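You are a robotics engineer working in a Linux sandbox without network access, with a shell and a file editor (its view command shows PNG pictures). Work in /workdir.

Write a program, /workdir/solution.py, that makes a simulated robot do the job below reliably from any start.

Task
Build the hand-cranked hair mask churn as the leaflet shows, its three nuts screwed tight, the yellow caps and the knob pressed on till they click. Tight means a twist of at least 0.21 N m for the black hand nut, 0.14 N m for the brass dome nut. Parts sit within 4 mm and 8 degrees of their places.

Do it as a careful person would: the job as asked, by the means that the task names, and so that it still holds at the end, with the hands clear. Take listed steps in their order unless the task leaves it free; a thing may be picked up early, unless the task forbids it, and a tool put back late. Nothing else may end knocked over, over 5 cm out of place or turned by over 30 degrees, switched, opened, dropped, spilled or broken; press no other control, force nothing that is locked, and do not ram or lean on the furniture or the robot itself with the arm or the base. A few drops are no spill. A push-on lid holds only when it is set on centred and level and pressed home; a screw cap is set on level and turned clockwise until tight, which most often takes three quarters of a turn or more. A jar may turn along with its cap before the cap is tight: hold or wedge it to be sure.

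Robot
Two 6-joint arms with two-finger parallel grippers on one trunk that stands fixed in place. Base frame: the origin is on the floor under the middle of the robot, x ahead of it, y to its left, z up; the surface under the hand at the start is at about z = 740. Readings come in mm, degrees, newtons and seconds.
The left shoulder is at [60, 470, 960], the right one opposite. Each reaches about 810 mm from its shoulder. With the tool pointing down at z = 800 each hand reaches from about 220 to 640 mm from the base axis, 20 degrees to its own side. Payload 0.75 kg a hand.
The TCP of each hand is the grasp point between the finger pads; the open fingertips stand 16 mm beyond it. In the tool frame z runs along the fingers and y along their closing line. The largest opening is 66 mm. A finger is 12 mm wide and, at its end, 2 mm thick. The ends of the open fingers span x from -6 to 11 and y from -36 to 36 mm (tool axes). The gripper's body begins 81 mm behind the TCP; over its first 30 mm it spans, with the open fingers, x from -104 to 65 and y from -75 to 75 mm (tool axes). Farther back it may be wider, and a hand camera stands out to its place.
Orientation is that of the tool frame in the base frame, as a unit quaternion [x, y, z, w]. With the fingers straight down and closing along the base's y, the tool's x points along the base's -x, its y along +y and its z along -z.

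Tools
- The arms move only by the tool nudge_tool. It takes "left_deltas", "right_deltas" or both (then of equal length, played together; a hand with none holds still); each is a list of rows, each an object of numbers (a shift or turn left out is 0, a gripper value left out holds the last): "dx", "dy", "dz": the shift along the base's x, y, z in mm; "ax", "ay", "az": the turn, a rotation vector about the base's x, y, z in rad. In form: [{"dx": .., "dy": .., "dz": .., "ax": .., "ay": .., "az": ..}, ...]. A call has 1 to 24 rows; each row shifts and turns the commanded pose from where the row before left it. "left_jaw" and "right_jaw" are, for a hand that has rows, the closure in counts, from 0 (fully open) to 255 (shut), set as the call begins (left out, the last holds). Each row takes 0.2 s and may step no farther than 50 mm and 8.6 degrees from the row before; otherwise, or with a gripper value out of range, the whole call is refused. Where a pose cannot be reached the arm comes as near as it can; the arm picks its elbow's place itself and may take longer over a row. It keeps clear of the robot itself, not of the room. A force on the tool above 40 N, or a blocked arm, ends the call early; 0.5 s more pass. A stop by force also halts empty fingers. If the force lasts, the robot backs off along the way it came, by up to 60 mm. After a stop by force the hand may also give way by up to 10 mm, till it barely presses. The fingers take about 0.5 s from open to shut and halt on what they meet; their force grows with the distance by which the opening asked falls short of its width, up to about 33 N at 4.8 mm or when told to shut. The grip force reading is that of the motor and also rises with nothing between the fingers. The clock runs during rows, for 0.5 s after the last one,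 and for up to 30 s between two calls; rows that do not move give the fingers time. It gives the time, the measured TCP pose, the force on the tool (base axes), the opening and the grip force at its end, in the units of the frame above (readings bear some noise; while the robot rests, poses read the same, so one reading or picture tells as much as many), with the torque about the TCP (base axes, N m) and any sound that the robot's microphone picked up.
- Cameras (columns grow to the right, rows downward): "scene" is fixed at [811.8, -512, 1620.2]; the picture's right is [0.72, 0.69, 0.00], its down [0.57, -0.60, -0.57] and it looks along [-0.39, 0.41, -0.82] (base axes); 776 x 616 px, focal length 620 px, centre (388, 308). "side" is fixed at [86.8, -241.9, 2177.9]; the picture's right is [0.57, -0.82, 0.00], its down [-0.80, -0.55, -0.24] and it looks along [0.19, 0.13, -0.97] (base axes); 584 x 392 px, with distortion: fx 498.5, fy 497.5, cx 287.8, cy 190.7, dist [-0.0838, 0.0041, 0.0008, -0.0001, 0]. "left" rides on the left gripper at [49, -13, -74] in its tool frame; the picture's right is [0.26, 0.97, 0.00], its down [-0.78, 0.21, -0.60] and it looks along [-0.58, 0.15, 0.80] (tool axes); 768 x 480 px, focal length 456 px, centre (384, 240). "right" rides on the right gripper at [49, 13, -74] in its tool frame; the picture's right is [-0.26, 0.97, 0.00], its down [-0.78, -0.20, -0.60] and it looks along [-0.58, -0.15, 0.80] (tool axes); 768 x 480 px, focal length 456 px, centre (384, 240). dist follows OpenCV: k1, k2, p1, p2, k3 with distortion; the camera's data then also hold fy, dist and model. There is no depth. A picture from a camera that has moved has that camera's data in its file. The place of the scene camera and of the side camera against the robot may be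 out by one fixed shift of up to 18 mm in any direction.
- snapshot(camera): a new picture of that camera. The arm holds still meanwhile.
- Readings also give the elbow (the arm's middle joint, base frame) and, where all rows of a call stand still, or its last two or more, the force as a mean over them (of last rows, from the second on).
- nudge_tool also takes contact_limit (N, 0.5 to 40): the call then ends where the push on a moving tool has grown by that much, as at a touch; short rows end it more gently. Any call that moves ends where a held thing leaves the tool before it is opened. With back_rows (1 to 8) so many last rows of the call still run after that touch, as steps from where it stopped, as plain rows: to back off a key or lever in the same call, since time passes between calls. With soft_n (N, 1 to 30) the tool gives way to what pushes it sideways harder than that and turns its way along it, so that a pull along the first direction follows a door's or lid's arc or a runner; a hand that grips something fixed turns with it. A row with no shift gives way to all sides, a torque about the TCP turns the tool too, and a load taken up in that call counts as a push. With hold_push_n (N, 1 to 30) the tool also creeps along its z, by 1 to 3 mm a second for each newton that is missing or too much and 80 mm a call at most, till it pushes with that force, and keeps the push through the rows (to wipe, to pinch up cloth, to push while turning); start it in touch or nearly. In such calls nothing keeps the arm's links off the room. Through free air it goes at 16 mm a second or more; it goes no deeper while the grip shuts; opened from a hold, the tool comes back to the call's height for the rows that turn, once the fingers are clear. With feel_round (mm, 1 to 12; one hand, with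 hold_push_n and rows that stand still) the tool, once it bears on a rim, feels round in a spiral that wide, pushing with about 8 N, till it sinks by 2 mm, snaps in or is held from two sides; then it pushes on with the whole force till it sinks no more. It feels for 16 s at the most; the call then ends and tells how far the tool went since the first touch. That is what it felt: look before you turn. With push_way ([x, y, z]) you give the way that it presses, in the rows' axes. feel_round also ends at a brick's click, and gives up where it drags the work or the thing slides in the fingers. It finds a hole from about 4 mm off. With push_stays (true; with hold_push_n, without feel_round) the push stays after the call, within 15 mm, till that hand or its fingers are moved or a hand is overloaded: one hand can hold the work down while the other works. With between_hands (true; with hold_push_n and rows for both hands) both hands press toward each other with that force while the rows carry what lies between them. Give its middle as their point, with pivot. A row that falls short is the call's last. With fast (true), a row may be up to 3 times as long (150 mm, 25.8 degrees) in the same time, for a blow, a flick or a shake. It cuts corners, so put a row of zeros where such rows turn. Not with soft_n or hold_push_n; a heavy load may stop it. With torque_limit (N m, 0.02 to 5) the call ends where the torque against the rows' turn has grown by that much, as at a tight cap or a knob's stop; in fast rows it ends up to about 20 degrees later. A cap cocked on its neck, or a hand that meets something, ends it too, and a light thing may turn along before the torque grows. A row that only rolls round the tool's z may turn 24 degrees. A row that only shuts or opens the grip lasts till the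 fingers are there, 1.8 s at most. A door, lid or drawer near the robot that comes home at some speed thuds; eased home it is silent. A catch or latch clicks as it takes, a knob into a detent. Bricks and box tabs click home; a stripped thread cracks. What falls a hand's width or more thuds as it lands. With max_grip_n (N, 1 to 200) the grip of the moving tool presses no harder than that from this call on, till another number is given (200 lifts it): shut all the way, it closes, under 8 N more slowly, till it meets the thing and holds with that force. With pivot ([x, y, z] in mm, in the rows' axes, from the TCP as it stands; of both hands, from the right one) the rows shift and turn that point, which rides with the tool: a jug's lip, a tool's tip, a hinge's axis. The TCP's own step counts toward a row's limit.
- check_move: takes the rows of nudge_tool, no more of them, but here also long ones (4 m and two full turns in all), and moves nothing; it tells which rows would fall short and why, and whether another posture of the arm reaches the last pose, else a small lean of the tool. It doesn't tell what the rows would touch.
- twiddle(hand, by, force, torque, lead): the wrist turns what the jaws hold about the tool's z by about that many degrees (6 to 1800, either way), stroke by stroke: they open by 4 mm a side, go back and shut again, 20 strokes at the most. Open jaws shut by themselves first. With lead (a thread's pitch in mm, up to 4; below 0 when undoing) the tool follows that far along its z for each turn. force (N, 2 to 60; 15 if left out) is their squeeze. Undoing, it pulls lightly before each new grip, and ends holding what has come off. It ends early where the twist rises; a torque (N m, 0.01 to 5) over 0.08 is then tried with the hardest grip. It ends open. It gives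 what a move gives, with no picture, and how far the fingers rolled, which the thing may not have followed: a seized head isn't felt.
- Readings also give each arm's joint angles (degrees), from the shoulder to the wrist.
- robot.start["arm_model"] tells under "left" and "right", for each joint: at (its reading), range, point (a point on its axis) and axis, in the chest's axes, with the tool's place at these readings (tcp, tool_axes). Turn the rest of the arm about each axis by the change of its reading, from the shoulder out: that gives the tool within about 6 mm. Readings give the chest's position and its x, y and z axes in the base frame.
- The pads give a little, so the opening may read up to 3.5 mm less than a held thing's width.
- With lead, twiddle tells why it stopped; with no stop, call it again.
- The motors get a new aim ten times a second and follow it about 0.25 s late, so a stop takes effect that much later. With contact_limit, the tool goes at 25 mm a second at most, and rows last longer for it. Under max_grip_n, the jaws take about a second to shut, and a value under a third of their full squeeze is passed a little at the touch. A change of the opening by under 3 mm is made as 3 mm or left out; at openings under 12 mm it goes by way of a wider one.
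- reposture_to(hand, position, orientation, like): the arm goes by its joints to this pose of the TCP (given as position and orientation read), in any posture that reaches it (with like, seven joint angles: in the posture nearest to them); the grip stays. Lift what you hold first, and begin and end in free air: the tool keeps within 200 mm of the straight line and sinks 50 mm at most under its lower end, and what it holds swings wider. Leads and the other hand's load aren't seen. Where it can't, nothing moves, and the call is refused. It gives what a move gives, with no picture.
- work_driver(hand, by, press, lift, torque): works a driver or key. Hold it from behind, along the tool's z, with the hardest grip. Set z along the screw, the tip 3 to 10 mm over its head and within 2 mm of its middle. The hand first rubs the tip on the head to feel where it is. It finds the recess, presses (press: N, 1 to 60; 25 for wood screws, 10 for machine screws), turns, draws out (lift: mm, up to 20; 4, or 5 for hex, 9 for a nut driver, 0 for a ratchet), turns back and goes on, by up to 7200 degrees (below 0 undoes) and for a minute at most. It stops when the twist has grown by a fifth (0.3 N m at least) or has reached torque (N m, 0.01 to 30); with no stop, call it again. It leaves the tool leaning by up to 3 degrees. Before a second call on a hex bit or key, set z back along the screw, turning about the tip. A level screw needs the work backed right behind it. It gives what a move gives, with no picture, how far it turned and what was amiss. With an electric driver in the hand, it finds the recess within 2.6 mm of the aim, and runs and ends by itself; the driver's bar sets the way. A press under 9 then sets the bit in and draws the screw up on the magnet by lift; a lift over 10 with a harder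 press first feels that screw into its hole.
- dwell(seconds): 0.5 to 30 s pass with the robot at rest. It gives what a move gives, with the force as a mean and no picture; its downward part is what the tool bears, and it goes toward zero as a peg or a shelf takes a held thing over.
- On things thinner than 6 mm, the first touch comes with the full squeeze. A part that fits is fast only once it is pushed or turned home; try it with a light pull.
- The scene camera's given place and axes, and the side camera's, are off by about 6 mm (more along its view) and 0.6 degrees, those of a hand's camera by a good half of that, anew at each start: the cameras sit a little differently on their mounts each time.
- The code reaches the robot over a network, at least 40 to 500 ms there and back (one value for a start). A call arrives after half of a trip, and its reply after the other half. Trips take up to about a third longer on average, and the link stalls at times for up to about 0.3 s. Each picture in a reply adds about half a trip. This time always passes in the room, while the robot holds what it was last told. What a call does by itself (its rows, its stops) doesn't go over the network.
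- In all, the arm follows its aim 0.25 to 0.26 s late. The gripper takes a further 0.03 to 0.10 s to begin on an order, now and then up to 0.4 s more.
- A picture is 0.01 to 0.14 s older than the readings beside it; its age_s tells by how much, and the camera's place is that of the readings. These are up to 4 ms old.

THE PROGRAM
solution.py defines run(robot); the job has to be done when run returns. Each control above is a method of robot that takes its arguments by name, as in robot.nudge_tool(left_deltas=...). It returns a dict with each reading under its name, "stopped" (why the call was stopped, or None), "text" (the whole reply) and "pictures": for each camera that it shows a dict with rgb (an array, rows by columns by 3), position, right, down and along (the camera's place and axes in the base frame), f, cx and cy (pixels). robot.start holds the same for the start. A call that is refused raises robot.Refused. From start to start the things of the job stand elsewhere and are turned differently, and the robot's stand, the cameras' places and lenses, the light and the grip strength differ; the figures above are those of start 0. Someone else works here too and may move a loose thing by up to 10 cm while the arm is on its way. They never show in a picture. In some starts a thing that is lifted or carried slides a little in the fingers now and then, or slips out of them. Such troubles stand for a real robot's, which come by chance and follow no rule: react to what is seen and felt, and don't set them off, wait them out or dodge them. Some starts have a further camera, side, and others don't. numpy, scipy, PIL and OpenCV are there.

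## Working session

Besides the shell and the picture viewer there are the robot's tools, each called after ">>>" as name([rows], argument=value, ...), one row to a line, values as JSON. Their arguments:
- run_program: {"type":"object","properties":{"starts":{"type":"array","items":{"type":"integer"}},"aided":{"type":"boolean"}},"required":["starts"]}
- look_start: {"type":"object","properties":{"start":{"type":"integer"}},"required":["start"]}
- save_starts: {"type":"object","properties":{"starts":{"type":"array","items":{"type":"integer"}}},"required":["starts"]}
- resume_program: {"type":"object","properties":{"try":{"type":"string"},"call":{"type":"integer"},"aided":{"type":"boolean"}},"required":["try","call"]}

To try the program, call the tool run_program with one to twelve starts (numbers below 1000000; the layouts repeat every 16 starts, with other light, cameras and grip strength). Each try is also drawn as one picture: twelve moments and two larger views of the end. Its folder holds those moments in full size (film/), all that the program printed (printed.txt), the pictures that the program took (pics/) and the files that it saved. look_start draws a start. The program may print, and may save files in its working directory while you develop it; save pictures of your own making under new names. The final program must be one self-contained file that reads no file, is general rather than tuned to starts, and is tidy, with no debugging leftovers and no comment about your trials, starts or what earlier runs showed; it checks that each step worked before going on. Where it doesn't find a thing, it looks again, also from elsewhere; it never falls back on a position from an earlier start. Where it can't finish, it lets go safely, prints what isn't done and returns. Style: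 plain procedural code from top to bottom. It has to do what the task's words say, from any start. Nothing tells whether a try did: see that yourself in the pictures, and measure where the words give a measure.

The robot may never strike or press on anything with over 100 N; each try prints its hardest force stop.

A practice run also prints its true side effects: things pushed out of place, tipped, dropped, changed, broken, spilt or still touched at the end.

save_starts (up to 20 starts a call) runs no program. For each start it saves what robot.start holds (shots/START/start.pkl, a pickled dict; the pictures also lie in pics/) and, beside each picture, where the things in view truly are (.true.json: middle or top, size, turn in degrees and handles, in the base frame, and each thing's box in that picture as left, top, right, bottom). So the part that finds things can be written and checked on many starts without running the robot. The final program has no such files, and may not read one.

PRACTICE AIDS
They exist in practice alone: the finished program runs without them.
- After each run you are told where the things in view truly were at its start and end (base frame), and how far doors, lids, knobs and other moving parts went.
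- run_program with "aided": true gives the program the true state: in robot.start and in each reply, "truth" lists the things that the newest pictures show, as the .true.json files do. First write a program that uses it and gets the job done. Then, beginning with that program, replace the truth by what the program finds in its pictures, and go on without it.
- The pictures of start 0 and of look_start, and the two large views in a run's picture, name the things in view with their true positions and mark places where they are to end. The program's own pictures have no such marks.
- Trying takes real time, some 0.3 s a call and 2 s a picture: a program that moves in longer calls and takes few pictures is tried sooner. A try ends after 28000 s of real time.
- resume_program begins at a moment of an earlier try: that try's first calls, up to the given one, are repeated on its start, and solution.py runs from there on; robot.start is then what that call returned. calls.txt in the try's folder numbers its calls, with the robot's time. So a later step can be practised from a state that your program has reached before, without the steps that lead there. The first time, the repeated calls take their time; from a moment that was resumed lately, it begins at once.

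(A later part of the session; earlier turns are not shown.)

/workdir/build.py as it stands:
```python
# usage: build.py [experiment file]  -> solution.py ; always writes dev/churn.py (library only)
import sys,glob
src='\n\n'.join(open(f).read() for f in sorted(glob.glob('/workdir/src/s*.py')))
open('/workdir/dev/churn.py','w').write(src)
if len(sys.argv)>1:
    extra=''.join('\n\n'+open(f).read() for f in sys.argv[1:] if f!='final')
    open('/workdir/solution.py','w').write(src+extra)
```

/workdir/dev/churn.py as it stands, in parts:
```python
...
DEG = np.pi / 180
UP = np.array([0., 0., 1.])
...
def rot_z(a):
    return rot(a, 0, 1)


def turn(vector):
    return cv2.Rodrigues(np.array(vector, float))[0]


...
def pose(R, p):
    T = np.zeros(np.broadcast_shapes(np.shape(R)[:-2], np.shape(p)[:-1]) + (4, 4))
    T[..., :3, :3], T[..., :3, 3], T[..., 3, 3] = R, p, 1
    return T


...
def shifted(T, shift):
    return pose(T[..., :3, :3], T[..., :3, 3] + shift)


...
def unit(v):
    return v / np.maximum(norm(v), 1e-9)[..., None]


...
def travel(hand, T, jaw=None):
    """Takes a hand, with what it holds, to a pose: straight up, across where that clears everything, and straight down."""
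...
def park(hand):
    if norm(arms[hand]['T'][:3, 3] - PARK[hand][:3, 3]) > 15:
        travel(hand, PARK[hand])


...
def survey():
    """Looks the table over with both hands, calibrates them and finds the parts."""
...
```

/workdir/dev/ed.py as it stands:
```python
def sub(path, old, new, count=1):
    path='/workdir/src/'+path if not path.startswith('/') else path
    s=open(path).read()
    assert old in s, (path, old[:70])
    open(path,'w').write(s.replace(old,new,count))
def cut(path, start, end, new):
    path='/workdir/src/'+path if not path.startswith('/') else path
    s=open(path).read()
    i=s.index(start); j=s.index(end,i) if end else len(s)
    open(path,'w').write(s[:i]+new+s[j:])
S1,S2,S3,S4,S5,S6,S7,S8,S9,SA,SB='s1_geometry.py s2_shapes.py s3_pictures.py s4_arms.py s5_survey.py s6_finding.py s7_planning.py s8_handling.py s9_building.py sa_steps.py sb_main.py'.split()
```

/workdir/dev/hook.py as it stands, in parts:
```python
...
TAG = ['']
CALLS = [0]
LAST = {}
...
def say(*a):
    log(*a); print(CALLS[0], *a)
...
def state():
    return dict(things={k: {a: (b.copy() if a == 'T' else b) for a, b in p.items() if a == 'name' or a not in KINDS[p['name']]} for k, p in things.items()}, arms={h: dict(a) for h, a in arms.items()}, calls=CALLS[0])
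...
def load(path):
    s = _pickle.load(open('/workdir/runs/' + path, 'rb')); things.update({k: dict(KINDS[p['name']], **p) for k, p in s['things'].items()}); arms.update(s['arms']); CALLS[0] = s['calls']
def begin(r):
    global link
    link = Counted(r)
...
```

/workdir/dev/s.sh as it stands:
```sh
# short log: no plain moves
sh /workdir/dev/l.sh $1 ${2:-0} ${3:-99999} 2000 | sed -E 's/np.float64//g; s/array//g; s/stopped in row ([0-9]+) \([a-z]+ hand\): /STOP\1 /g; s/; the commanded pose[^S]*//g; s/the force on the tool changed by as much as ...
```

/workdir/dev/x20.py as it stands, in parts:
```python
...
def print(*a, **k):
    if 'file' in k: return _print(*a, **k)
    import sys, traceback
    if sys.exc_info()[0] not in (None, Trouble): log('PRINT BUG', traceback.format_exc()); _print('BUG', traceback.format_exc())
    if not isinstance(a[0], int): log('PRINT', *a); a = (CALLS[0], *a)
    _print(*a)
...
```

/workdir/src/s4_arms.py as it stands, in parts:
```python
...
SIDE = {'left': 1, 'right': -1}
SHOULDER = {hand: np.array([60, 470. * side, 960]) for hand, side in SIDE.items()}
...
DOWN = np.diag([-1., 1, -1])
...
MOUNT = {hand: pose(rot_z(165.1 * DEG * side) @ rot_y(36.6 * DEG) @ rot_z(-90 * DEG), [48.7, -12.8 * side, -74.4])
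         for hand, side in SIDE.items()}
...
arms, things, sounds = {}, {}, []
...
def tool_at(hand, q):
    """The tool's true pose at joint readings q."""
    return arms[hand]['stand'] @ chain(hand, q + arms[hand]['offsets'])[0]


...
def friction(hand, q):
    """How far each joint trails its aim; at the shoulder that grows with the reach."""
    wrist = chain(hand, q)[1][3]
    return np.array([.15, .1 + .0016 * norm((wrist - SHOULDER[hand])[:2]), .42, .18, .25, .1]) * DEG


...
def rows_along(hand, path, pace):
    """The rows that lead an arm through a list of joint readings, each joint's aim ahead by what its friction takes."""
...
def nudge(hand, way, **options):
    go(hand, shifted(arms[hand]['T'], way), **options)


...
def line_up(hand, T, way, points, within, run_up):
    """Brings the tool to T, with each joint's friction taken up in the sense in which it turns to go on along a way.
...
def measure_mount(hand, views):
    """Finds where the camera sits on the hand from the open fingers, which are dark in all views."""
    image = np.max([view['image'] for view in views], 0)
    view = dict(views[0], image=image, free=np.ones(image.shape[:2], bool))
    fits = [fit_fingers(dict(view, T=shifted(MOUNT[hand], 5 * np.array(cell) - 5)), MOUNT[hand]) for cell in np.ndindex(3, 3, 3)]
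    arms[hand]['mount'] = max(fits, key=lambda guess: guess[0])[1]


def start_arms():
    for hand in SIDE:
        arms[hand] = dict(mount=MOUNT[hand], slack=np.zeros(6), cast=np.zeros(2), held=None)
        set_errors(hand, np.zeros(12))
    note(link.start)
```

```bash
cd /workdir && cat > /tmp/e.py <<'EOF'
import sys; sys.path.insert(0,'/workdir/dev')
from ed import *
sub(S4, "5 * np.array(cell) - 5)), MOUNT[hand]) for cell in np.ndindex(3, 3, 3)]", "4.5 * np.array(cell) - 9)), MOUNT[hand]) for cell in np.ndindex(5, 5, 5)]")
EOF
python3 /tmp/e.py; sh dev/s.sh 038_start18 644 832 250 | grep -v -E " churn " | head -120
```

```text
644 hover 41 [-0.4 0.5 39.1]
645 grip True ((0.88), 157) [ 0. 0. -0.] [-0. 0.1 0.1]
645 aimed bush 2 left [-0.3 0.6 40. ] mine [ 43.3 -1.6 148.8] yaw -0.1 tilt 0.7 true [ 44. -1. 149.] yaw 109.0 tilt 0 z [141. 157.] | host mine [44. -1.5 85.6] yaw -179.7 tilt 0.8 true [44. -1. 86.] yaw -180.0 tilt 0 z [ 34. 137.] | cam [42.6 55.6 78
647 lower 27 True [-0.3 1.5 25. ] [-2.6 3.3 -0.3]
647 lower 27 True [-0.3 1.5 25. ] [-2.6 3.3 -0.3]
649 lower 9.5 True [-0.5 -0.6 9.2] [ 0.2 -0.9 1.3]
649 shifted [-0.5 -0.6 -0.3]
650 lower 0.5 True [-0.5 -0.5 0.5] [ 0.4 -1.3 2.5]
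650 lower 0.5 True [-0.5 -0.5 0.5] [ 0.4 -1.3 2.5]
655 part bush 2 True 0.81 [ 0.6 -0.3 -0.6] [-0.2 -0.2 -0. ] at [ 44.7 -0.6 100.9] tool [15.9 23.3 66.2]
655 verify bush 2 0.81 mine [ 45. -0. 108.8] yaw 0.1 tilt 0.0 true [ 46. 0. 108.] yaw 109.0 tilt 0 z [101. 116.]
655 DONE 11 bush t=1582 15:42
655 plan gear [458.7 -20.9] 2.0 [(right, (2.0), tilt, 15, ([458.4, -16. , 864. ]))]
659 part gear True 0.92 [-0.2 -0.4 0.3] [-0. 0.1 -0.1] at [-263.8 -20. 0.2] tool [ -3.8 -10.9 48.5]
664 {right: 1, max_grip_n: 200, right_jaw: 255} t=1609 r p=[ 481.1 -287.4 763.5] F=[-2.6 -1.4 4.4] w=45.8 g=32.6 
668 grip True ((0.86), 165) [ 0.1 -0.1 -0.1] [-0. 0.1 -0. ]
668 part paddle 2 True 0.56 [ 0.3 -0.3 0. ] [-0.4 0.3 0.3] at [ 4.7 -0.2 34. ] tool [-30.8 -42. 149.4]
672 hover 29 [-0.4 -0.7 28.2]
673 grip True ((0.86), 165) [ 0.1 0. -0.1] [-0. 0. -0.]
673 aimed gear right [ 0.3 -0.8 27.9] mine [ 4.7 -1.1 149.9] yaw -89.8 tilt 0.7 true [ 5. -1. 150.] yaw -90.0 tilt 1 z [144. 156.] | host mine [ 5. -0.5 85.5] yaw 180.0 tilt 0.5 true [ 5. 0. 86.] yaw -3.0 tilt 1 z [ 34. 138.] | cam [-47.1 50.5 81.2]
676 lower 15 True [ 1.6 -0.5 14.7] [-2. -2.3 1.3]
676 lower 15 True [ 1.6 -0.5 14.7] [-2. -2.3 1.3]
676 lower 16 True [ 1.6 -0.5 14.7] [-2. -2.3 1.3]
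679 lower 7 False [ 2.1 1.4 10.1] [-3.1 -2.2 9.4]
680 rub [ 2.4 0.1 12.7] [-1.5 -0.7 0.8]
682 lower 7 False [ 2.3 1. 10. ] [-2.8 -1.2 8.7]
684 lower 7 False [ 1.8 1.5 10.1] [-7.6 -8.3 4.7]
687 lower 7 False [ 4.1 3.9 18.5] [-1.6 -1.4 15.8]
690 lower 7 False [ 6.7 5.1 20.2] [ 3. 1.4 13.7]
695 lower 7 True [1.5 2. 9.3] [ 5.3 3.9 10.8]
698 lower 7 True [2.3 2.3 8.8] [-1.1 -2.1 11.4]
699 lower 0.5 False [2.4 2.7 8.6] [-1. -2.5 13.7]
702 grip True ((0.87), 162) [ 1.2 0. -1. ] [0.1 8.5 0.1]
702 part paddle 2 True 0.51 [-0.7 1. 0. ] [0.1 0.1 0.9] at [ 5.7 0.5 34. ] tool [-30.6 -41.5 152.8]
707 hover 29 [ 0.4 0. 26.5]
708 grip True ((0.85), 163) [-0. -0. 0.] [ 0.1 0. -0. ]
708 aimed gear right [ 0.5 0.5 26.4] mine [ 6.8 -0.7 148.4] yaw -89.4 tilt 0.6 true [ 8. -1. 148.] yaw -89.0 tilt 1 z [142. 154.] | host mine [ 5.9 0.2 85.5] yaw -179.2 tilt 0.5 true [ 6. 0. 86.] yaw 6.0 tilt 2 z [ 33. 138.] | cam [-55.9 55.3 69.9]
710 lower 15 True [ 0.2 0. 15.7] [-1.4 0.8 0.7]
710 lower 15 True [ 0.2 0. 15.7] [-1.4 0.8 0.7]
710 lower 16 True [ 0.2 0. 15.7] [-1.4 0.8 0.7]
712 lower 7 True [ 0.1 -0.1 7.9] [-1.7 -1.6 4.1]
712 lower 7 True [ 0.1 -0.1 7.9] [-1.7 -1.6 4.1]
712 lower 7 True [ 0.1 -0.1 7.9] [-1.7 -1.6 4.1]
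712 lower 7 True [ 0.1 -0.1 7.9] [-1.7 -1.6 4.1]
713 lower 0.5 False [0.9 0.4 7.7] [-1.1 -1.1 6.7]
716 grip True ((0.88), 162) [ 0. -0. -0.] [-0. 0. 0.]
716 part paddle 2 True 0.59 [ 0.3 -0. 0. ] [ 0.2 0.3 -1.6] at [ 5.6 0.2 34. ] tool [-31. -34. 136.3]
719 hover 29 [ 0.4 -0. 30.2]
720 grip True ((0.87), 163) [-0. -0. 0.] [ 0.1 -0. -0. ]
720 aimed gear right [ 0.5 -0.2 30.2] mine [ 5.6 -2.8 152.2] yaw -90.7 tilt 0.5 true [ 8. -4. 151.] yaw -90.0 tilt 0 z [145. 157.] | host mine [ 5.7 -0.4 85.5] yaw 179.3 tilt 0.7 true [ 6. 0. 86.] yaw 3.0 tilt 2 z [ 33. 138.] | cam [-55.1 56.5 69.6]
722 lower 15 False [ 1. 1.6 20.7] [-2.2 -1.6 7.2]
723 rub [-1.6 -2.1 14.1] [-4. -5.1 -0.1]
723 lower 15 True [-1.6 -2.1 14.1] [-4. -5.1 -0.1]
723 lower 16 True [-1.6 -2.1 14.1] [-4. -5.1 -0.1]
726 lower 7 True [ 0. -0.2 8.6] [ 2. 1.6 11.4]
728 lower 7 True [ 0.2 -0. 8.4] [-2.9 -2. 9.7]
728 lower 7 True [ 0.2 -0. 8.4] [-2.9 -2. 9.7]
728 lower 7 True [ 0.2 -0. 8.4] [-2.9 -2. 9.7]
729 lower 0.5 False [0.2 0.7 8.6] [-2.6 -3.4 14.4]
733 grip True ((0.9), 161) [ 0. 0. -0.1] [-0.1 0.1 0. ]
733 part paddle 2 True 0.64 [-0.2 0.1 -0. ] [ 0.1 -0.1 -1. ] at [ 5.7 0.4 34. ] tool [-27.5 -32. 132.9]
737 hover 29 [-0.5 -0.3 29.9]
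738 grip True ((0.85), 163) [-0. -0. 0.] [ 0.1 -0. -0. ]
738 aimed gear right [-0.1 -0.3 29.3] mine [ 5.5 0.6 151.4] yaw -91.9 tilt 0.3 true [ 7. 0. 150.] yaw -92.0 tilt 0 z [144. 157.] | host mine [ 5.7 -0.1 85.5] yaw 178.3 tilt 0.5 true [ 6. 2. 86.] yaw 1.0 tilt 2 z [ 33. 138.] | cam [-54. 57.9 69.3]
740 lower 15 True [-1. -0.2 15.2] [0. 0.9 1.3]
740 lower 15 True [-1. -0.2 15.2] [0. 0.9 1.3]
740 lower 16 True [-1. -0.2 15.2] [0. 0.9 1.3]
742 lower 7 False [ 1. 0.3 10.8] [-0.6 -1. 9.8]
743 rub [-0.5 0.1 9. ] [-0.5 -0.9 3. ]
746 lower 7 True [0.2 0.8 8.6] [-3.3 -4.3 10.6]
749 lower 7 True [0.2 1. 7.9] [-5. -5.2 10.6]
749 lower 7 True [0.2 1. 7.9] [-5. -5.2 10.6]
750 lower 0.5 False [0.6 1.3 8. ] [-3.8 -4.1 12.6]
754 grip True ((0.89), 161) [ 0. 0. -0.] [-0. 0.1 0. ]
754 part paddle 2 True 0.64 [0.2 0.3 0. ] [0.1 0.1 0.4] at [ 5.9 0.2 34. ] tool [-30.1 -33.7 135.7]
757 hover 29 [-0.6 0.1 29.5]
758 grip True ((0.86), 162) [ 0. -0. -0.] [ 0.1 0. -0. ]
758 aimed gear right [ 0.2 -0. 29.1] mine [ 6.9 -1.4 151.1] yaw -91.5 tilt 0.7 true [ 9. -2. 150.] yaw -91.0 tilt 1 z [144. 156.] | host mine [ 5.9 -0.4 85.5] yaw 178.7 tilt 0.7 true [ 6. 0. 86.] yaw 0.0 tilt 1 z [ 33. 138.] | cam [-54.6 57. 69.5]
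761 lower 15 False [ 1.4 1.4 19.7] [-1.8 -3.7 10.7]
762 rub [-2.2 -2.1 12.9] [-3.1 -4.5 0. ]
762 lower 15 True [-2.2 -2.1 12.9] [-3.1 -4.5 0. ]
762 lower 16 True [-2.2 -2.1 12.9] [-3.1 -4.5 0. ]
765 lower 7 True [-0. 0.3 9.2] [ 0.1 -0.9 9.9]
768 lower 7 True [0.7 0.6 8.6] [-4.4 -6.5 11.7]
771 lower 7 True [0.5 0.8 8.6] [-3.1 -2.2 13.7]
772 lower 7 True [0.8 0.4 8. ] [-1.3 -0.6 9. ]
773 lower 0.5 False [0.8 0.8 7.8] [-3.6 -3.2 16.3]
777 grip True ((0.89), 162) [ 0. 0. -0.] [-0.1 0.2 0. ]
777 part paddle 2 True 0.6 [-0.1 0.2 0. ] [-0. 0. 1.] at [ 6.1 0.3 34. ] tool [-28.1 -33.3 135.1]
782 hover 29 [ 0.3 -0.6 29.8]
783 grip True ((0.86), 163) [-0. -0. 0.] [ 0.1 -0. -0. ]
783 aimed gear right [ 0.7 -0.5 29.7] mine [ 4.3 -1.8 151.7] yaw -90.5 tilt 0.5 true [ 7. -2. 150.] yaw -90.0 tilt 0 z [144. 156.] | host mine [ 6. -0.4 85.5] yaw 179.6 tilt 0.7 true [ 7. 1. 86.] yaw 1.0 tilt 2 z [ 33. 138.] | cam [-56. 56.5 68.7]
785 lower 15 False [ 0.7 0.4 20.3] [-3.8 -3.8 5.6]
786 rub [-1.8 -1.3 12.7] [2.6 1.3 1. ]
786 lower 15 True [-1.8 -1.3 12.7] [2.6 1.3 1. ]
786 lower 16 True [-1.8 -1.3 12.7] [2.6 1.3 1. ]
789 lower 7 True [-0.5 0. 8.2] [-0.9 -0.3 7.2]
789 lower 7 True [-0.5 0. 8.2] [-0.9 -0.3 7.2]
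789 lower 7 True [-0.5 0. 8.2] [-0.9 -0.3 7.2]
789 lower 7 True [-0.5 0. 8.2] [-0.9 -0.3 7.2]
790 lower 0.5 False [-0.3 -0. 7.9] [-4. -5.2 10.8]
791 PRINT Trouble: the gear does not go into its place.
796 grip True ((0.94), 163) [-0. -0. 0.] [-0. -0. -0.]
798 hover 9 [-0.5 -0.2 9.6]
801 lower -1 True [ 1.8 -2.8 1.3] [-3. -2.1 13.3]
807 plan gear [460.2 -19.9] 2.2 [(right, (2.2), tilt, 15, ([459.9, -14.6, 863.4]))]
810 part gear True 0.9 [-0.1 -0.4 0.1] [-0. 0.1 -1.4] at [-265.9 -20.7 0.2] tool [ -5.9 -10.4 47.1]
815 {right: 1, max_grip_n: 200, right_jaw: 255} t=1949 r p=[ 482.5 -288.6 765.2] F=[-1.4 0.1 5.3] w=45.8 g=32.7 
819 grip True ((0.84), 166) [-0.2 -0. -0.5] [0. 0.2 0.1]
819 part paddle 2 True 0.61 [-0.4 0.4 0. ] [ 0.4 0.1 -0.4] at [ 6.5 0.7 34. ] tool [-33.5 -42.6 150.1]
823 hover 29 [-0. -0.6 26.8]
824 grip True ((0.88), 166) [ 0. 0. -0.] [ 0. 0.1 -0. ]
824 aimed gear right [ 0.1 -0.2 26.9] mine [ 5.4 -0.9 148.9] yaw -90.8 tilt 0.9 true [ 7. 0. 148.] yaw -91.0 tilt 1 z [142. 154.] | host mine [ 6.1 -0. 85.5] yaw 179.3 tilt 0.9 true [ 7. 1. 86.] yaw 1.0 tilt 1 z [ 34. 138.] | cam [-47.2 50.7 82.6]
826 lower 15 True [-0.2 -0.3 15.9] [-1.2 -0.6 2. ]
826 lower 15 True [-0.2 -0.3 15.9] [-1.2 -0.6 2. ]
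826 lower 16 True [-0.2 -0.3 15.9] [-1.2 -0.6 2. ]
828 lower 7 True [ 0.2 -0.1 7.3] [0.7 1.5 1.3]
828 lower 7 True [ 0.2 -0.1 7.3] [0.7 1.5 1.3]
828 lower 7 True [ 0.2 -0.1 7.3] [0.7 1.5 1.3]
828 lower 7 True [ 0.2 -0.1 7.3] [0.7 1.5 1.3]
```

View /workdir/runs/038_start18/film.png

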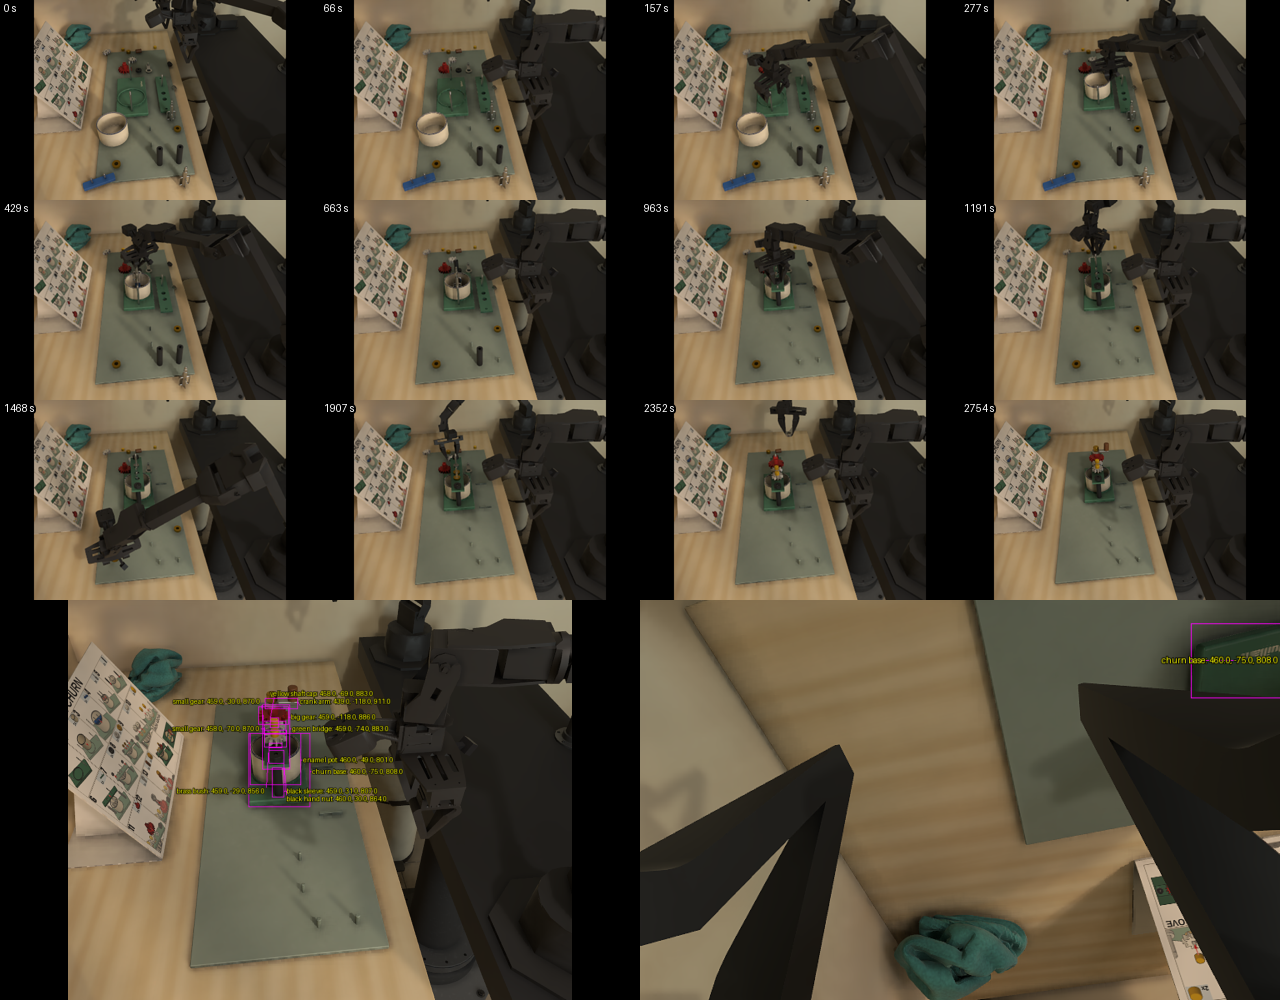

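```bash
cd /workdir && export OMP_NUM_THREADS=1 && cat dev/b.sh && cat >> dev/hook.py <<'EOF'
MOVES = []
_follow = follow
def follow(paths, **k):
    before = {h: dict(hand=h, q0=arms[h]['q'].copy(), slack0=arms[h]['slack'].copy(), path=np.array(paths[h]), held=arms[h]['held'], touching=k.get('touching', False), pace=k.get('pace', 30), rest=k.get('rest', 0), lead=rows_along(h, paths[h], k.get('pace', 30.))[1], tag=TAG[0]) for h in paths}
    try:
        return _follow(paths, **k)
    finally:
        for h, b in before.items():
            MOVES.append(dict(b, q1=arms[h]['q'].copy(), F=LAST.get(h + '_contact_force'), M=LAST.get(h + '_moment'), call=CALLS[0], stopped=LAST.get('stopped'), rub=np.array(arms[h].get('rubbing', 1)).copy()))
            with open('moves.pkl', 'ab') as f: _pickle.dump(MOVES[-1], f)
EOF
cat > dev/x21.py <<'EOF'
def run(r):
    begin(r); start_arms(); TAG[0] = 'survey'
    survey()
    say({k: round(float(p.get('score', 0)), 2) for k, p in things.items()})
    _pickle.dump(state(), open('state_survey.pkl', 'wb'))
    for h, s in SIDE.items():
        for x, y, z, tilt in ((455, 50, 905, 0), (455, -30, 905, 25), (420, 280, 905, 10)):
            out = unit(np.r_[np.array([x, y * s]) - SHOULDER[h][:2], 0]); side = np.cross(out, UP)
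            T = pose(turn(side * tilt * DEG) @ rot_z(-s * .5) @ DOWN, [x, y * s, z])
            TAG[0] = 'go'; travel(h, shifted(T, 25 * UP)); line_up(h, shifted(T, 10 * UP), -UP, np.zeros(3), .9, 2)
            TAG[0] = 'test'
            for way in (-10 * UP, -10 * UP, 4 * UP, -6 * UP, 2 * out, -4 * UP, -2 * out, 12 * UP, -8 * UP, 3 * side, -3 * side, 8 * UP):
                nudge(h, way, pace=4, rest=1)
        park(h)
EOF
sh dev/b.sh dev/x21.py
```

```text
#!/bin/sh
# usage: dev/b.sh main.py  -> dev build
cd /workdir && python3 build.py dev/hook.py dev/hook1.py dev/hook2.py "$@" && python3 -c "import solution; print('ok', solution.run)"
ok <function run at 0x7ff6787d7920>
```

>>> run_program(starts=[18,29,38,40,41,42,43,46,47,32], aided=true)

```text
start 18: the simulator could not run this start; take another

start 29: the simulator could not run this start; take another

start 38: the program ran to its end; ended at 283 s after 143 calls; force stops 0; side effects: none; picture: runs/039_start38/film.png
truly, at the start (base frame, mm): churn base middle [493.0, 10.0, 808.0], turned -90.0 degrees; enamel pot middle [550.0, 232.0, 783.0], turned -90.0 degrees; pivot bar middle [568.0, 378.0, 768.0], turned -75.0 degrees; wire paddle middle [416.0, 174.0, 800.0], turned 15.0 degrees; black sleeve middle [408.0, 360.0, 789.0], turned -90.0 degrees; brass bush middle [317.0, 216.0, 755.0], turned -157.0 degrees; small gear middle [322.0, -425.0, 746.0], turned 100.0 degrees; wire paddle middle [362.0, 497.0, 753.0], turned -7.0 degrees; black sleeve middle [343.0, 360.0, 789.0], turned -90.0 degrees; brass bush middle [444.0, 429.0, 748.0], turned 156.0 degrees; small gear middle [466.0, -363.0, 754.0], turned -5.0 degrees; green bridge middle [353.0,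 10.0, 791.0], turned -90.0 degrees; steel collar middle [470.0, -180.0, 752.0], turned -90.0 degrees; big gear middle [558.0, -180.0, 770.0], turned 121.0 degrees; crank arm middle [392.0, -214.0, 761.0], turned 73.0 degrees; yellow shaft cap middle [541.0, -281.0, 755.0], turned -133.0 degrees
truly, at the end (base frame, mm): churn base middle [493.0, 10.0, 808.0], turned -90.0 degrees; enamel pot middle [550.0, 232.0, 783.0], turned -90.0 degrees; pivot bar middle [568.0, 378.0, 768.0], turned -75.0 degrees; wire paddle middle [416.0, 174.0, 800.0], turned 15.0 degrees; black sleeve middle [408.0, 360.0, 789.0], turned -90.0 degrees; brass bush middle [317.0, 216.0, 755.0], turned -157.0 degrees; small gear middle [322.0, -425.0, 746.0], turned 100.0 degrees; wire paddle middle [362.0, 497.0, 753.0], turned -7.0 degrees; black sleeve middle [343.0, 360.0, 789.0], turned -90.0 degrees; brass bush middle [444.0, 429.0, 748.0], turned 156.0 degrees; small gear middle [466.0, -363.0, 754.0], turned -5.0 degrees; green bridge middle [353.0, 10.0, 791.0], turned -90.0 degrees; steel collar middle [470.0, -180.0, 752.0], turned -90.0 degrees; big gear middle [558.0, -180.0, 770.0], turned 121.0 degrees; crank arm middle [392.0, -214.0, 761.0], turned 73.0 degrees; yellow shaft cap middle [541.0, -281.0, 755.0], turned -133.0 degrees
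46 {'mat': 0.0, 'bridge': 0.71, 'base': 0.66, 'sleeve': 0.91, 'sleeve 2': 0.91, 'bar': 0.82, 'pot': 0.82, 'big gear': 0.77, 'dome nut': 0.83, 'gear': 0.83, 'gear 2': 0.81, 'knob': 0.79, 'cap': 0.76, 'nut': 0.74, 'bush': 0.74, 'bush 2': 0.74, 'cap 2': 0.74, 'nut 2': 0.72, 'collar': 0.84, 'paddle': 0.67, 'crank': 0.66, 'paddle 2': 0.6}

start 40: the program ran to its end; ended at 317 s after 147 calls; force stops 0; side effects: none; picture: runs/039_start40/film.png
truly, at the start (base frame, mm): churn base middle [493.0, -90.0, 808.0], turned -90.0 degrees; enamel pot middle [550.0, 132.0, 783.0], turned -90.0 degrees; pivot bar middle [602.0, 297.0, 768.0], turned 162.0 degrees; wire paddle middle [404.0, 99.0, 800.0], turned 20.0 degrees; black sleeve middle [408.0, 260.0, 789.0], turned -90.0 degrees; brass bush middle [312.0, 91.0, 755.0], turned 52.0 degrees; small gear middle [593.0, -443.0, 754.0], turned -92.0 degrees; wire paddle middle [297.0, 321.0, 792.0], turned -24.0 degrees; black sleeve middle [343.0, 260.0, 789.0], turned -90.0 degrees; brass bush middle [395.0, 307.0, 755.0], turned 135.0 degrees; small gear middle [450.0, -404.0, 754.0], turned 24.0 degrees; green bridge middle [353.0, -90.0, 791.0], turned -90.0 degrees; steel collar middle [449.0, -338.0, 752.0], turned 64.0 degrees; big gear middle [592.0, -312.0, 770.0], turned -109.0 degrees; crank arm middle [403.0, -295.0, 761.0], turned -90.0 degrees; yellow shaft cap middle [465.0, -510.0, 747.0], turned 88.0 degrees
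truly, at the end (base frame, mm): churn base middle [493.0, -90.0, 808.0], turned -90.0 degrees; enamel pot middle [550.0, 132.0, 783.0], turned -90.0 degrees; pivot bar middle [602.0, 297.0, 768.0], turned 162.0 degrees; wire paddle middle [404.0, 99.0, 800.0], turned 20.0 degrees; black sleeve middle [408.0, 260.0, 789.0], turned -90.0 degrees; brass bush middle [312.0, 91.0, 755.0], turned 52.0 degrees; small gear middle [593.0, -443.0, 754.0], turned -92.0 degrees; wire paddle middle [297.0, 321.0, 792.0], turned -24.0 degrees; black sleeve middle [343.0, 260.0, 789.0], turned -90.0 degrees; brass bush middle [395.0, 307.0, 755.0], turned 135.0 degrees; small gear middle [450.0, -404.0, 754.0], turned 24.0 degrees; green bridge middle [353.0, -90.0, 791.0], turned -90.0 degrees; steel collar middle [449.0, -338.0, 752.0], turned 64.0 degrees; big gear middle [592.0, -312.0, 770.0], turned -109.0 degrees; crank arm middle [403.0, -295.0, 761.0], turned -90.0 degrees; yellow shaft cap middle [465.0, -510.0, 747.0], turned 88.0 degrees
47 {'mat': 0.0, 'bridge': 0.78, 'base': 0.73, 'sleeve': 0.9, 'sleeve 2': 0.86, 'bar': 0.78, 'big gear': 0.76, 'pot': 0.74, 'dome nut': 0.94, 'knob': 0.93, 'gear': 0.87, 'gear 2': 0.85, 'cap': 0.82, 'nut': 0.77, 'cap 2': 0.76, 'bush': 0.74, 'nut 2': 0.73, 'bush 2': 0.7, 'collar': 0.84, 'crank': 0.69, 'paddle': 0.69, 'paddle 2': 0.67}

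start 41: the simulator could not run this start; take another

start 42: the program ran to its end; ended at 269 s after 140 calls; force stops 0; side effects: none; picture: runs/039_start42/film.png
truly, at the start (base frame, mm): churn base middle [493.0, 10.0, 808.0], turned -90.0 degrees; enamel pot middle [550.0, 232.0, 783.0], turned -90.0 degrees; pivot bar middle [496.0, 365.0, 768.0], turned 64.0 degrees; wire paddle middle [396.0, 211.0, 800.0], turned 152.0 degrees; black sleeve middle [408.0, 360.0, 789.0], turned -90.0 degrees; brass bush middle [314.0, 264.0, 755.0], turned -104.0 degrees; small gear middle [597.0, -291.0, 754.0], turned -15.0 degrees; wire paddle middle [428.0, 285.0, 800.0], turned -90.0 degrees; black sleeve middle [343.0, 360.0, 789.0], turned -90.0 degrees; brass bush middle [369.0, 420.0, 748.0], turned 151.0 degrees; small gear middle [465.0, -325.0, 754.0], turned 106.0 degrees; green bridge middle [353.0, 10.0, 791.0], turned -90.0 degrees; steel collar middle [293.0, -112.0, 749.0], turned 71.0 degrees; big gear middle [581.0, -201.0, 770.0], turned -48.0 degrees; crank arm middle [420.0, -242.0, 761.0], turned 82.0 degrees; yellow shaft cap middle [482.0, -257.0, 755.0], turned -168.0 degrees
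truly, at the end (base frame, mm): churn base middle [493.0, 10.0, 808.0], turned -90.0 degrees; enamel pot middle [550.0, 232.0, 783.0], turned -90.0 degrees; pivot bar middle [496.0, 365.0, 768.0], turned 64.0 degrees; wire paddle middle [396.0, 211.0, 800.0], turned 152.0 degrees; black sleeve middle [408.0, 360.0, 789.0], turned -90.0 degrees; brass bush middle [314.0, 264.0, 755.0], turned -104.0 degrees; small gear middle [597.0, -291.0, 754.0], turned -15.0 degrees; wire paddle middle [428.0, 285.0, 800.0], turned -90.0 degrees; black sleeve middle [343.0, 360.0, 789.0], turned -90.0 degrees; brass bush middle [369.0, 420.0, 748.0], turned 151.0 degrees; small gear middle [465.0, -325.0, 754.0], turned 106.0 degrees; green bridge middle [353.0, 10.0, 791.0], turned -90.0 degrees; steel collar middle [293.0, -112.0, 749.0], turned 71.0 degrees; big gear middle [581.0, -201.0, 770.0], turned -48.0 degrees; crank arm middle [420.0, -242.0, 761.0], turned 82.0 degrees; yellow shaft cap middle [482.0, -257.0, 755.0], turned -168.0 degrees
46 {'mat': 0.0, 'bridge': 0.76, 'base': 0.71, 'sleeve': 0.95, 'sleeve 2': 0.91, 'pot': 0.82, 'big gear': 0.82, 'bar': 0.77, 'dome nut': 0.89, 'knob': 0.88, 'gear': 0.87, 'gear 2': 0.86, 'cap': 0.84, 'cap 2': 0.83, 'bush': 0.77, 'bush 2': 0.77, 'nut': 0.72, 'nut 2': 0.71, 'collar': 0.82, 'crank': 0.71, 'paddle': 0.68, 'paddle 2': 0.65}

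start 43: the simulator could not run this start; take another

start 46: the program ran to its end; ended at 367 s after 166 calls; force stops 0; side effects: none; picture: runs/039_start46/film.png
truly, at the start (base frame, mm): churn base middle [469.0, -35.0, 808.0], turned -89.0 degrees; enamel pot middle [550.0, 182.0, 783.0], turned -90.0 degrees; pivot bar middle [535.0, 356.0, 768.0], turned -5.0 degrees; wire paddle middle [395.0, 157.0, 800.0], turned -34.0 degrees; black sleeve middle [408.0, 310.0, 789.0], turned -90.0 degrees; brass bush middle [331.0, 128.0, 755.0], turned -2.0 degrees; small gear middle [584.0, -377.0, 754.0], turned 44.0 degrees; wire paddle middle [488.0, 290.0, 800.0], turned -110.0 degrees; black sleeve middle [343.0, 310.0, 789.0], turned -90.0 degrees; brass bush middle [299.0, 381.0, 748.0], turned -34.0 degrees; small gear middle [553.0, -465.0, 746.0], turned 89.0 degrees; green bridge middle [353.0, -40.0, 791.0], turned -90.0 degrees; steel collar middle [470.0, -230.0, 752.0], turned -90.0 degrees; big gear middle [558.0, -245.0, 770.0], turned -90.0 degrees; crank arm middle [452.0, -284.0, 761.0], turned 158.0 degrees; yellow shaft cap middle [380.0, -321.0, 755.0], turned -42.0 degrees
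truly, at the end (base frame, mm): churn base middle [469.0, -35.0, 808.0], turned -89.0 degrees; enamel pot middle [550.0, 182.0, 783.0], turned -90.0 degrees; pivot bar middle [535.0, 356.0, 768.0], turned -5.0 degrees; wire paddle middle [395.0, 157.0, 800.0], turned -34.0 degrees; black sleeve middle [408.0, 310.0, 789.0], turned -90.0 degrees; brass bush middle [331.0, 128.0, 755.0], turned -2.0 degrees; small gear middle [584.0, -377.0, 754.0], turned 44.0 degrees; wire paddle middle [488.0, 290.0, 800.0], turned -110.0 degrees; black sleeve middle [343.0, 310.0, 789.0], turned -90.0 degrees; brass bush middle [299.0, 381.0, 748.0], turned -34.0 degrees; small gear middle [553.0, -465.0, 746.0], turned 89.0 degrees; green bridge middle [353.0, -40.0, 791.0], turned -90.0 degrees; steel collar middle [470.0, -230.0, 752.0], turned -90.0 degrees; big gear middle [558.0, -245.0, 770.0], turned -90.0 degrees; crank arm middle [452.0, -284.0, 761.0], turned 158.0 degrees; yellow shaft cap middle [380.0, -321.0, 755.0], turned -42.0 degrees
72 found pot 0.64 [550.2 183.8 782.9] tilt 0 was [460.1 -38.1 748. ]
72 {'mat': 0.0, 'bridge': 0.73, 'base': 0.66, 'sleeve': 0.8, 'sleeve 2': 0.79, 'big gear': 0.71, 'bar': 0.71, 'dome nut': 0.82, 'gear': 0.82, 'gear 2': 0.8, 'knob': 0.79, 'nut': 0.74, 'nut 2': 0.74, 'bush': 0.7, 'cap': 0.69, 'cap 2': 0.69, 'bush 2': 0.69, 'collar': 0.78, 'crank': 0.66, 'paddle': 0.62, 'paddle 2': 0.57, 'pot': 0.64}

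start 47: the simulator could not run this start; take another

start 32: the program ran to its end; ended at 326 s after 145 calls; force stops 0; side effects: none; picture: runs/039_start32/film.png
truly, at the start (base frame, mm): churn base middle [493.0, -90.0, 808.0], turned -90.0 degrees; enamel pot middle [550.0, 132.0, 783.0], turned -90.0 degrees; pivot bar middle [575.0, 382.0, 760.0], turned -171.0 degrees; wire paddle middle [428.0, 110.0, 800.0], turned -90.0 degrees; black sleeve middle [408.0, 260.0, 789.0], turned -90.0 degrees; brass bush middle [301.0, 92.0, 755.0], turned -146.0 degrees; small gear middle [595.0, -396.0, 754.0], turned 134.0 degrees; wire paddle middle [417.0, 388.0, 753.0], turned -169.0 degrees; black sleeve middle [343.0, 260.0, 789.0], turned -90.0 degrees; brass bush middle [288.0, 185.0, 751.0], turned -28.0 degrees; small gear middle [486.0, -400.0, 754.0], turned -90.0 degrees; green bridge middle [353.0, -90.0, 791.0], turned -90.0 degrees; steel collar middle [291.0, -276.0, 749.0], turned 91.0 degrees; big gear middle [590.0, -311.0, 770.0], turned 84.0 degrees; crank arm middle [446.0, -306.0, 761.0], turned 177.0 degrees; yellow shaft cap middle [447.0, -510.0, 747.0], turned -101.0 degrees
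truly, at the end (base frame, mm): churn base middle [493.0, -90.0, 808.0], turned -90.0 degrees; enamel pot middle [550.0, 132.0, 783.0], turned -90.0 degrees; pivot bar middle [575.0, 382.0, 760.0], turned -171.0 degrees; wire paddle middle [428.0, 110.0, 800.0], turned -90.0 degrees; black sleeve middle [408.0, 260.0, 789.0], turned -90.0 degrees; brass bush middle [301.0, 92.0, 755.0], turned -146.0 degrees; small gear middle [595.0, -396.0, 754.0], turned 134.0 degrees; wire paddle middle [417.0, 388.0, 753.0], turned -169.0 degrees; black sleeve middle [343.0, 260.0, 789.0], turned -90.0 degrees; brass bush middle [288.0, 185.0, 751.0], turned -28.0 degrees; small gear middle [486.0, -400.0, 754.0], turned -90.0 degrees; green bridge middle [353.0, -90.0, 791.0], turned -90.0 degrees; steel collar middle [291.0, -276.0, 749.0], turned 91.0 degrees; big gear middle [590.0, -311.0, 770.0], turned 84.0 degrees; crank arm middle [446.0, -306.0, 761.0], turned 177.0 degrees; yellow shaft cap middle [447.0, -510.0, 747.0], turned -101.0 degrees
47 {'mat': 0.0, 'bridge': 0.74, 'base': 0.7, 'sleeve': 0.87, 'sleeve 2': 0.82, 'pot': 0.77, 'bar': 0.74, 'big gear': 0.68, 'dome nut': 0.84, 'knob': 0.84, 'gear': 0.82, 'cap': 0.79, 'bush': 0.78, 'gear 2': 0.76, 'bush 2': 0.76, 'cap 2': 0.74, 'nut': 0.73, 'nut 2': 0.69, 'collar': 0.76, 'paddle': 0.65, 'crank': 0.64, 'paddle 2': 0.62}
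```

```bash
cd /workdir; ls runs | tail -12; free -m | head -2; ps aux --sort=-rss | head -5 | cut -c1-160; cat > dev/t_fric.py <<'EOF'
from lib import *
def moves(r):
    out=[]
    with open(r+'/moves.pkl','rb') as f:
        while True:
            try: out.append(pickle.load(f))
            except EOFError: return out
if __name__=='__main__':
  for r in sorted(sum([glob.glob('/workdir/runs/'+a+'*') for a in sys.argv[1:]],[])):
    if not os.path.exists(r+'/moves.pkl'): continue
    M=moves(r)
    for h in SIDE:
        rows=[[] for _ in range(6)]; err=[]
        for m in M:
            if m['hand']!=h or m['tag']!='test': continue
            f=friction(h,m['q0']); flip=(m['lead']-m['slack0'])/f; miss=m['path'][-1]-m['q1']
            err.append((tool_at(h,m['q1'])-tool_at(h,m['path'][-1]))[:3,3])
            for j in range(6):
                if abs(flip[j])>1.5: rows[j].append(1+miss[j]/(flip[j]*f[j]))
        print(r[-11:],h[0],' '.join(f"j{j}:{np.mean(v):.2f}±{np.std(v):.2f}({len(v)})" for j,v in enumerate(rows) if v),'rms',np.sqrt(np.mean(np.square(err),0)))
EOF
cd dev; OMP_NUM_THREADS=1 python3 t_fric.py 039
```

```text
038_start18
038_start22
039_start18
039_start29
039_start32
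039_start38
039_start40
039_start41
039_start42
039_start43
039_start46
039_start47
               total        used        free      shared  buff/cache   available
Mem:            3984         287        3787          13          66        3697
USER       PID %CPU %MEM    VSZ   RSS TTY      STAT START   TIME COMMAND
root         1  0.2  0.3  67384 14864 ?        S<Ll Dec27   2:49 /process_api --firecracker-init --addr 0.0.0.0:2024 --max-ws-buffer-size 32768 --block-local-co
agent     7245  0.0  0.1   7112  4236 ?        R    17:21   0:00 ps aux --sort=-rss
agent      444  0.0  0.0   6180  3556 ?        Ss   Dec27   0:00 bash /dev/fd/3
039_start18 l  rms nan
039_start18 r  rms nan
039_start29 l  rms nan
039_start29 r  rms nan
039_start32 l j0:1.35±0.54(4) j1:0.95±0.10(12) j2:0.51±0.49(22) j3:1.59±0.41(2) j4:0.36±0.69(21) j5:2.02±1.01(6) rms [0.85 0.7  2.48]
039_start32 r j0:0.93±0.52(4) j1:0.92±0.09(12) j2:0.78±0.55(22) j3:0.80±0.72(3) j4:0.62±0.85(21) j5:1.69±0.72(6) rms [0.79 0.73 2.47]
039_start38 l j0:1.19±0.17(3) j1:0.98±0.10(12) j2:0.98±0.49(22) j3:-0.00±0.83(2) j4:0.68±0.84(21) j5:1.39±1.86(7) rms [0.72 0.77 1.27]
039_start38 r j0:1.40±0.27(4) j1:0.99±0.13(12) j2:1.05±0.43(22) j3:0.41±0.56(3) j4:0.74±0.52(21) j5:1.62±0.75(6) rms [0.77 0.88 1.93]
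039_start40 l j0:1.34±0.07(3) j1:1.06±0.07(12) j2:0.68±0.65(22) j3:1.45±0.01(2) j4:0.40±0.91(21) j5:1.62±1.30(7) rms [0.78 0.58 2.26]
039_start40 r j0:1.15±0.27(4) j1:0.99±0.16(13) j2:1.09±0.69(22) j3:0.43±0.79(3) j4:0.91±0.85(21) j5:1.33±0.89(6) rms [0.72 0.81 2.44]
039_start41 l  rms nan
039_start41 r  rms nan
039_start42 l j0:0.49±0.41(6) j1:0.97±0.11(12) j2:1.06±0.63(22) j3:0.01±0.00(1) j4:0.86±0.84(21) j5:0.56±1.01(4) rms [0.78 0.64 2.52]
039_start42 r j0:1.36±0.53(4) j1:0.88±0.19(12) j2:1.05±0.64(22) j3:1.45±0.01(2) j4:0.73±0.96(21) j5:2.49±0.87(5) rms [0.97 0.8  2.53]
039_start43 l  rms nan
039_start43 r  rms nan
039_start46 l j0:1.16±0.55(3) j1:0.99±0.11(12) j2:0.67±0.50(22) j3:1.15±0.00(1) j4:0.21±0.60(21) j5:1.47±0.32(5) rms [0.71 0.7  2.44]
039_start46 r j0:1.11±0.49(7) j1:0.95±0.08(12) j2:0.94±0.62(22) j3:1.18±0.00(1) j4:0.71±0.84(21) j5:1.25±0.64(3) rms [0.67 0.76 2.3 ]
039_start47 l  rms nan
039_start47 r  rms nan
numpy/_core/fromnumeric.py:3860: RuntimeWarning: Mean of empty slice.
  return _methods._mean(a, axis=axis, dtype=dtype,
numpy/_core/_methods.py:144: RuntimeWarning: invalid value encountered in scalar divide
  ret = ret.dtype.type(ret / rcount)
```

```bash
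cd /workdir; ls; ls runs | tail -20; wc -l src/*.py; cat dev/b.sh; cat dev/x20.py
```

```text
build.py
dev
pics
runs
shots
solution.py
src
start0
034_start0
034_start3
035_start3
035_start4
036_start17
036_start19
037_start23
037_start29
038_start18
038_start22
039_start18
039_start29
039_start32
039_start38
039_start40
039_start41
039_start42
039_start43
039_start46
039_start47
   96 src/s1_geometry.py
  117 src/s2_shapes.py
  195 src/s3_pictures.py
  268 src/s4_arms.py
   46 src/s5_survey.py
  274 src/s6_finding.py
  260 src/s7_planning.py
  331 src/s8_handling.py
  102 src/s9_building.py
  327 src/sa_steps.py
   39 src/sb_main.py
 2055 total
#!/bin/sh
# usage: dev/b.sh main.py  -> dev build
cd /workdir && python3 build.py dev/hook.py dev/hook1.py dev/hook2.py "$@" && python3 -c "import solution; print('ok', solution.run)"
_run, _print = run, print
def print(*a, **k):
    if 'file' in k: return _print(*a, **k)
    import sys, traceback
    if sys.exc_info()[0] not in (None, Trouble): log('PRINT BUG', traceback.format_exc()); _print('BUG', traceback.format_exc())
    if not isinstance(a[0], int): log('PRINT', *a); a = (CALLS[0], *a)
    _print(*a)
def _a(_, r): log({k: round(float(p.get('score', 0)), 2) for k, p in things.items()}); TAG[0] = ''; _pickle.dump(state(), open('state_survey.pkl', 'wb'))
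wrap_fn('survey', _a, lambda: TAG.__setitem__(0, 'survey'))
def _a(_, r, *s): log('DONE', STEPS.index(s), s[0], f"t={LAST.get('clock', 0):.0f}", _time.strftime('%H:%M')); _pickle.dump(state(), open(f'state_{STEPS.index(s)}.pkl', 'wb'))
wrap_fn('install', _a)
def run(r):
    _run(Counted(r))
```

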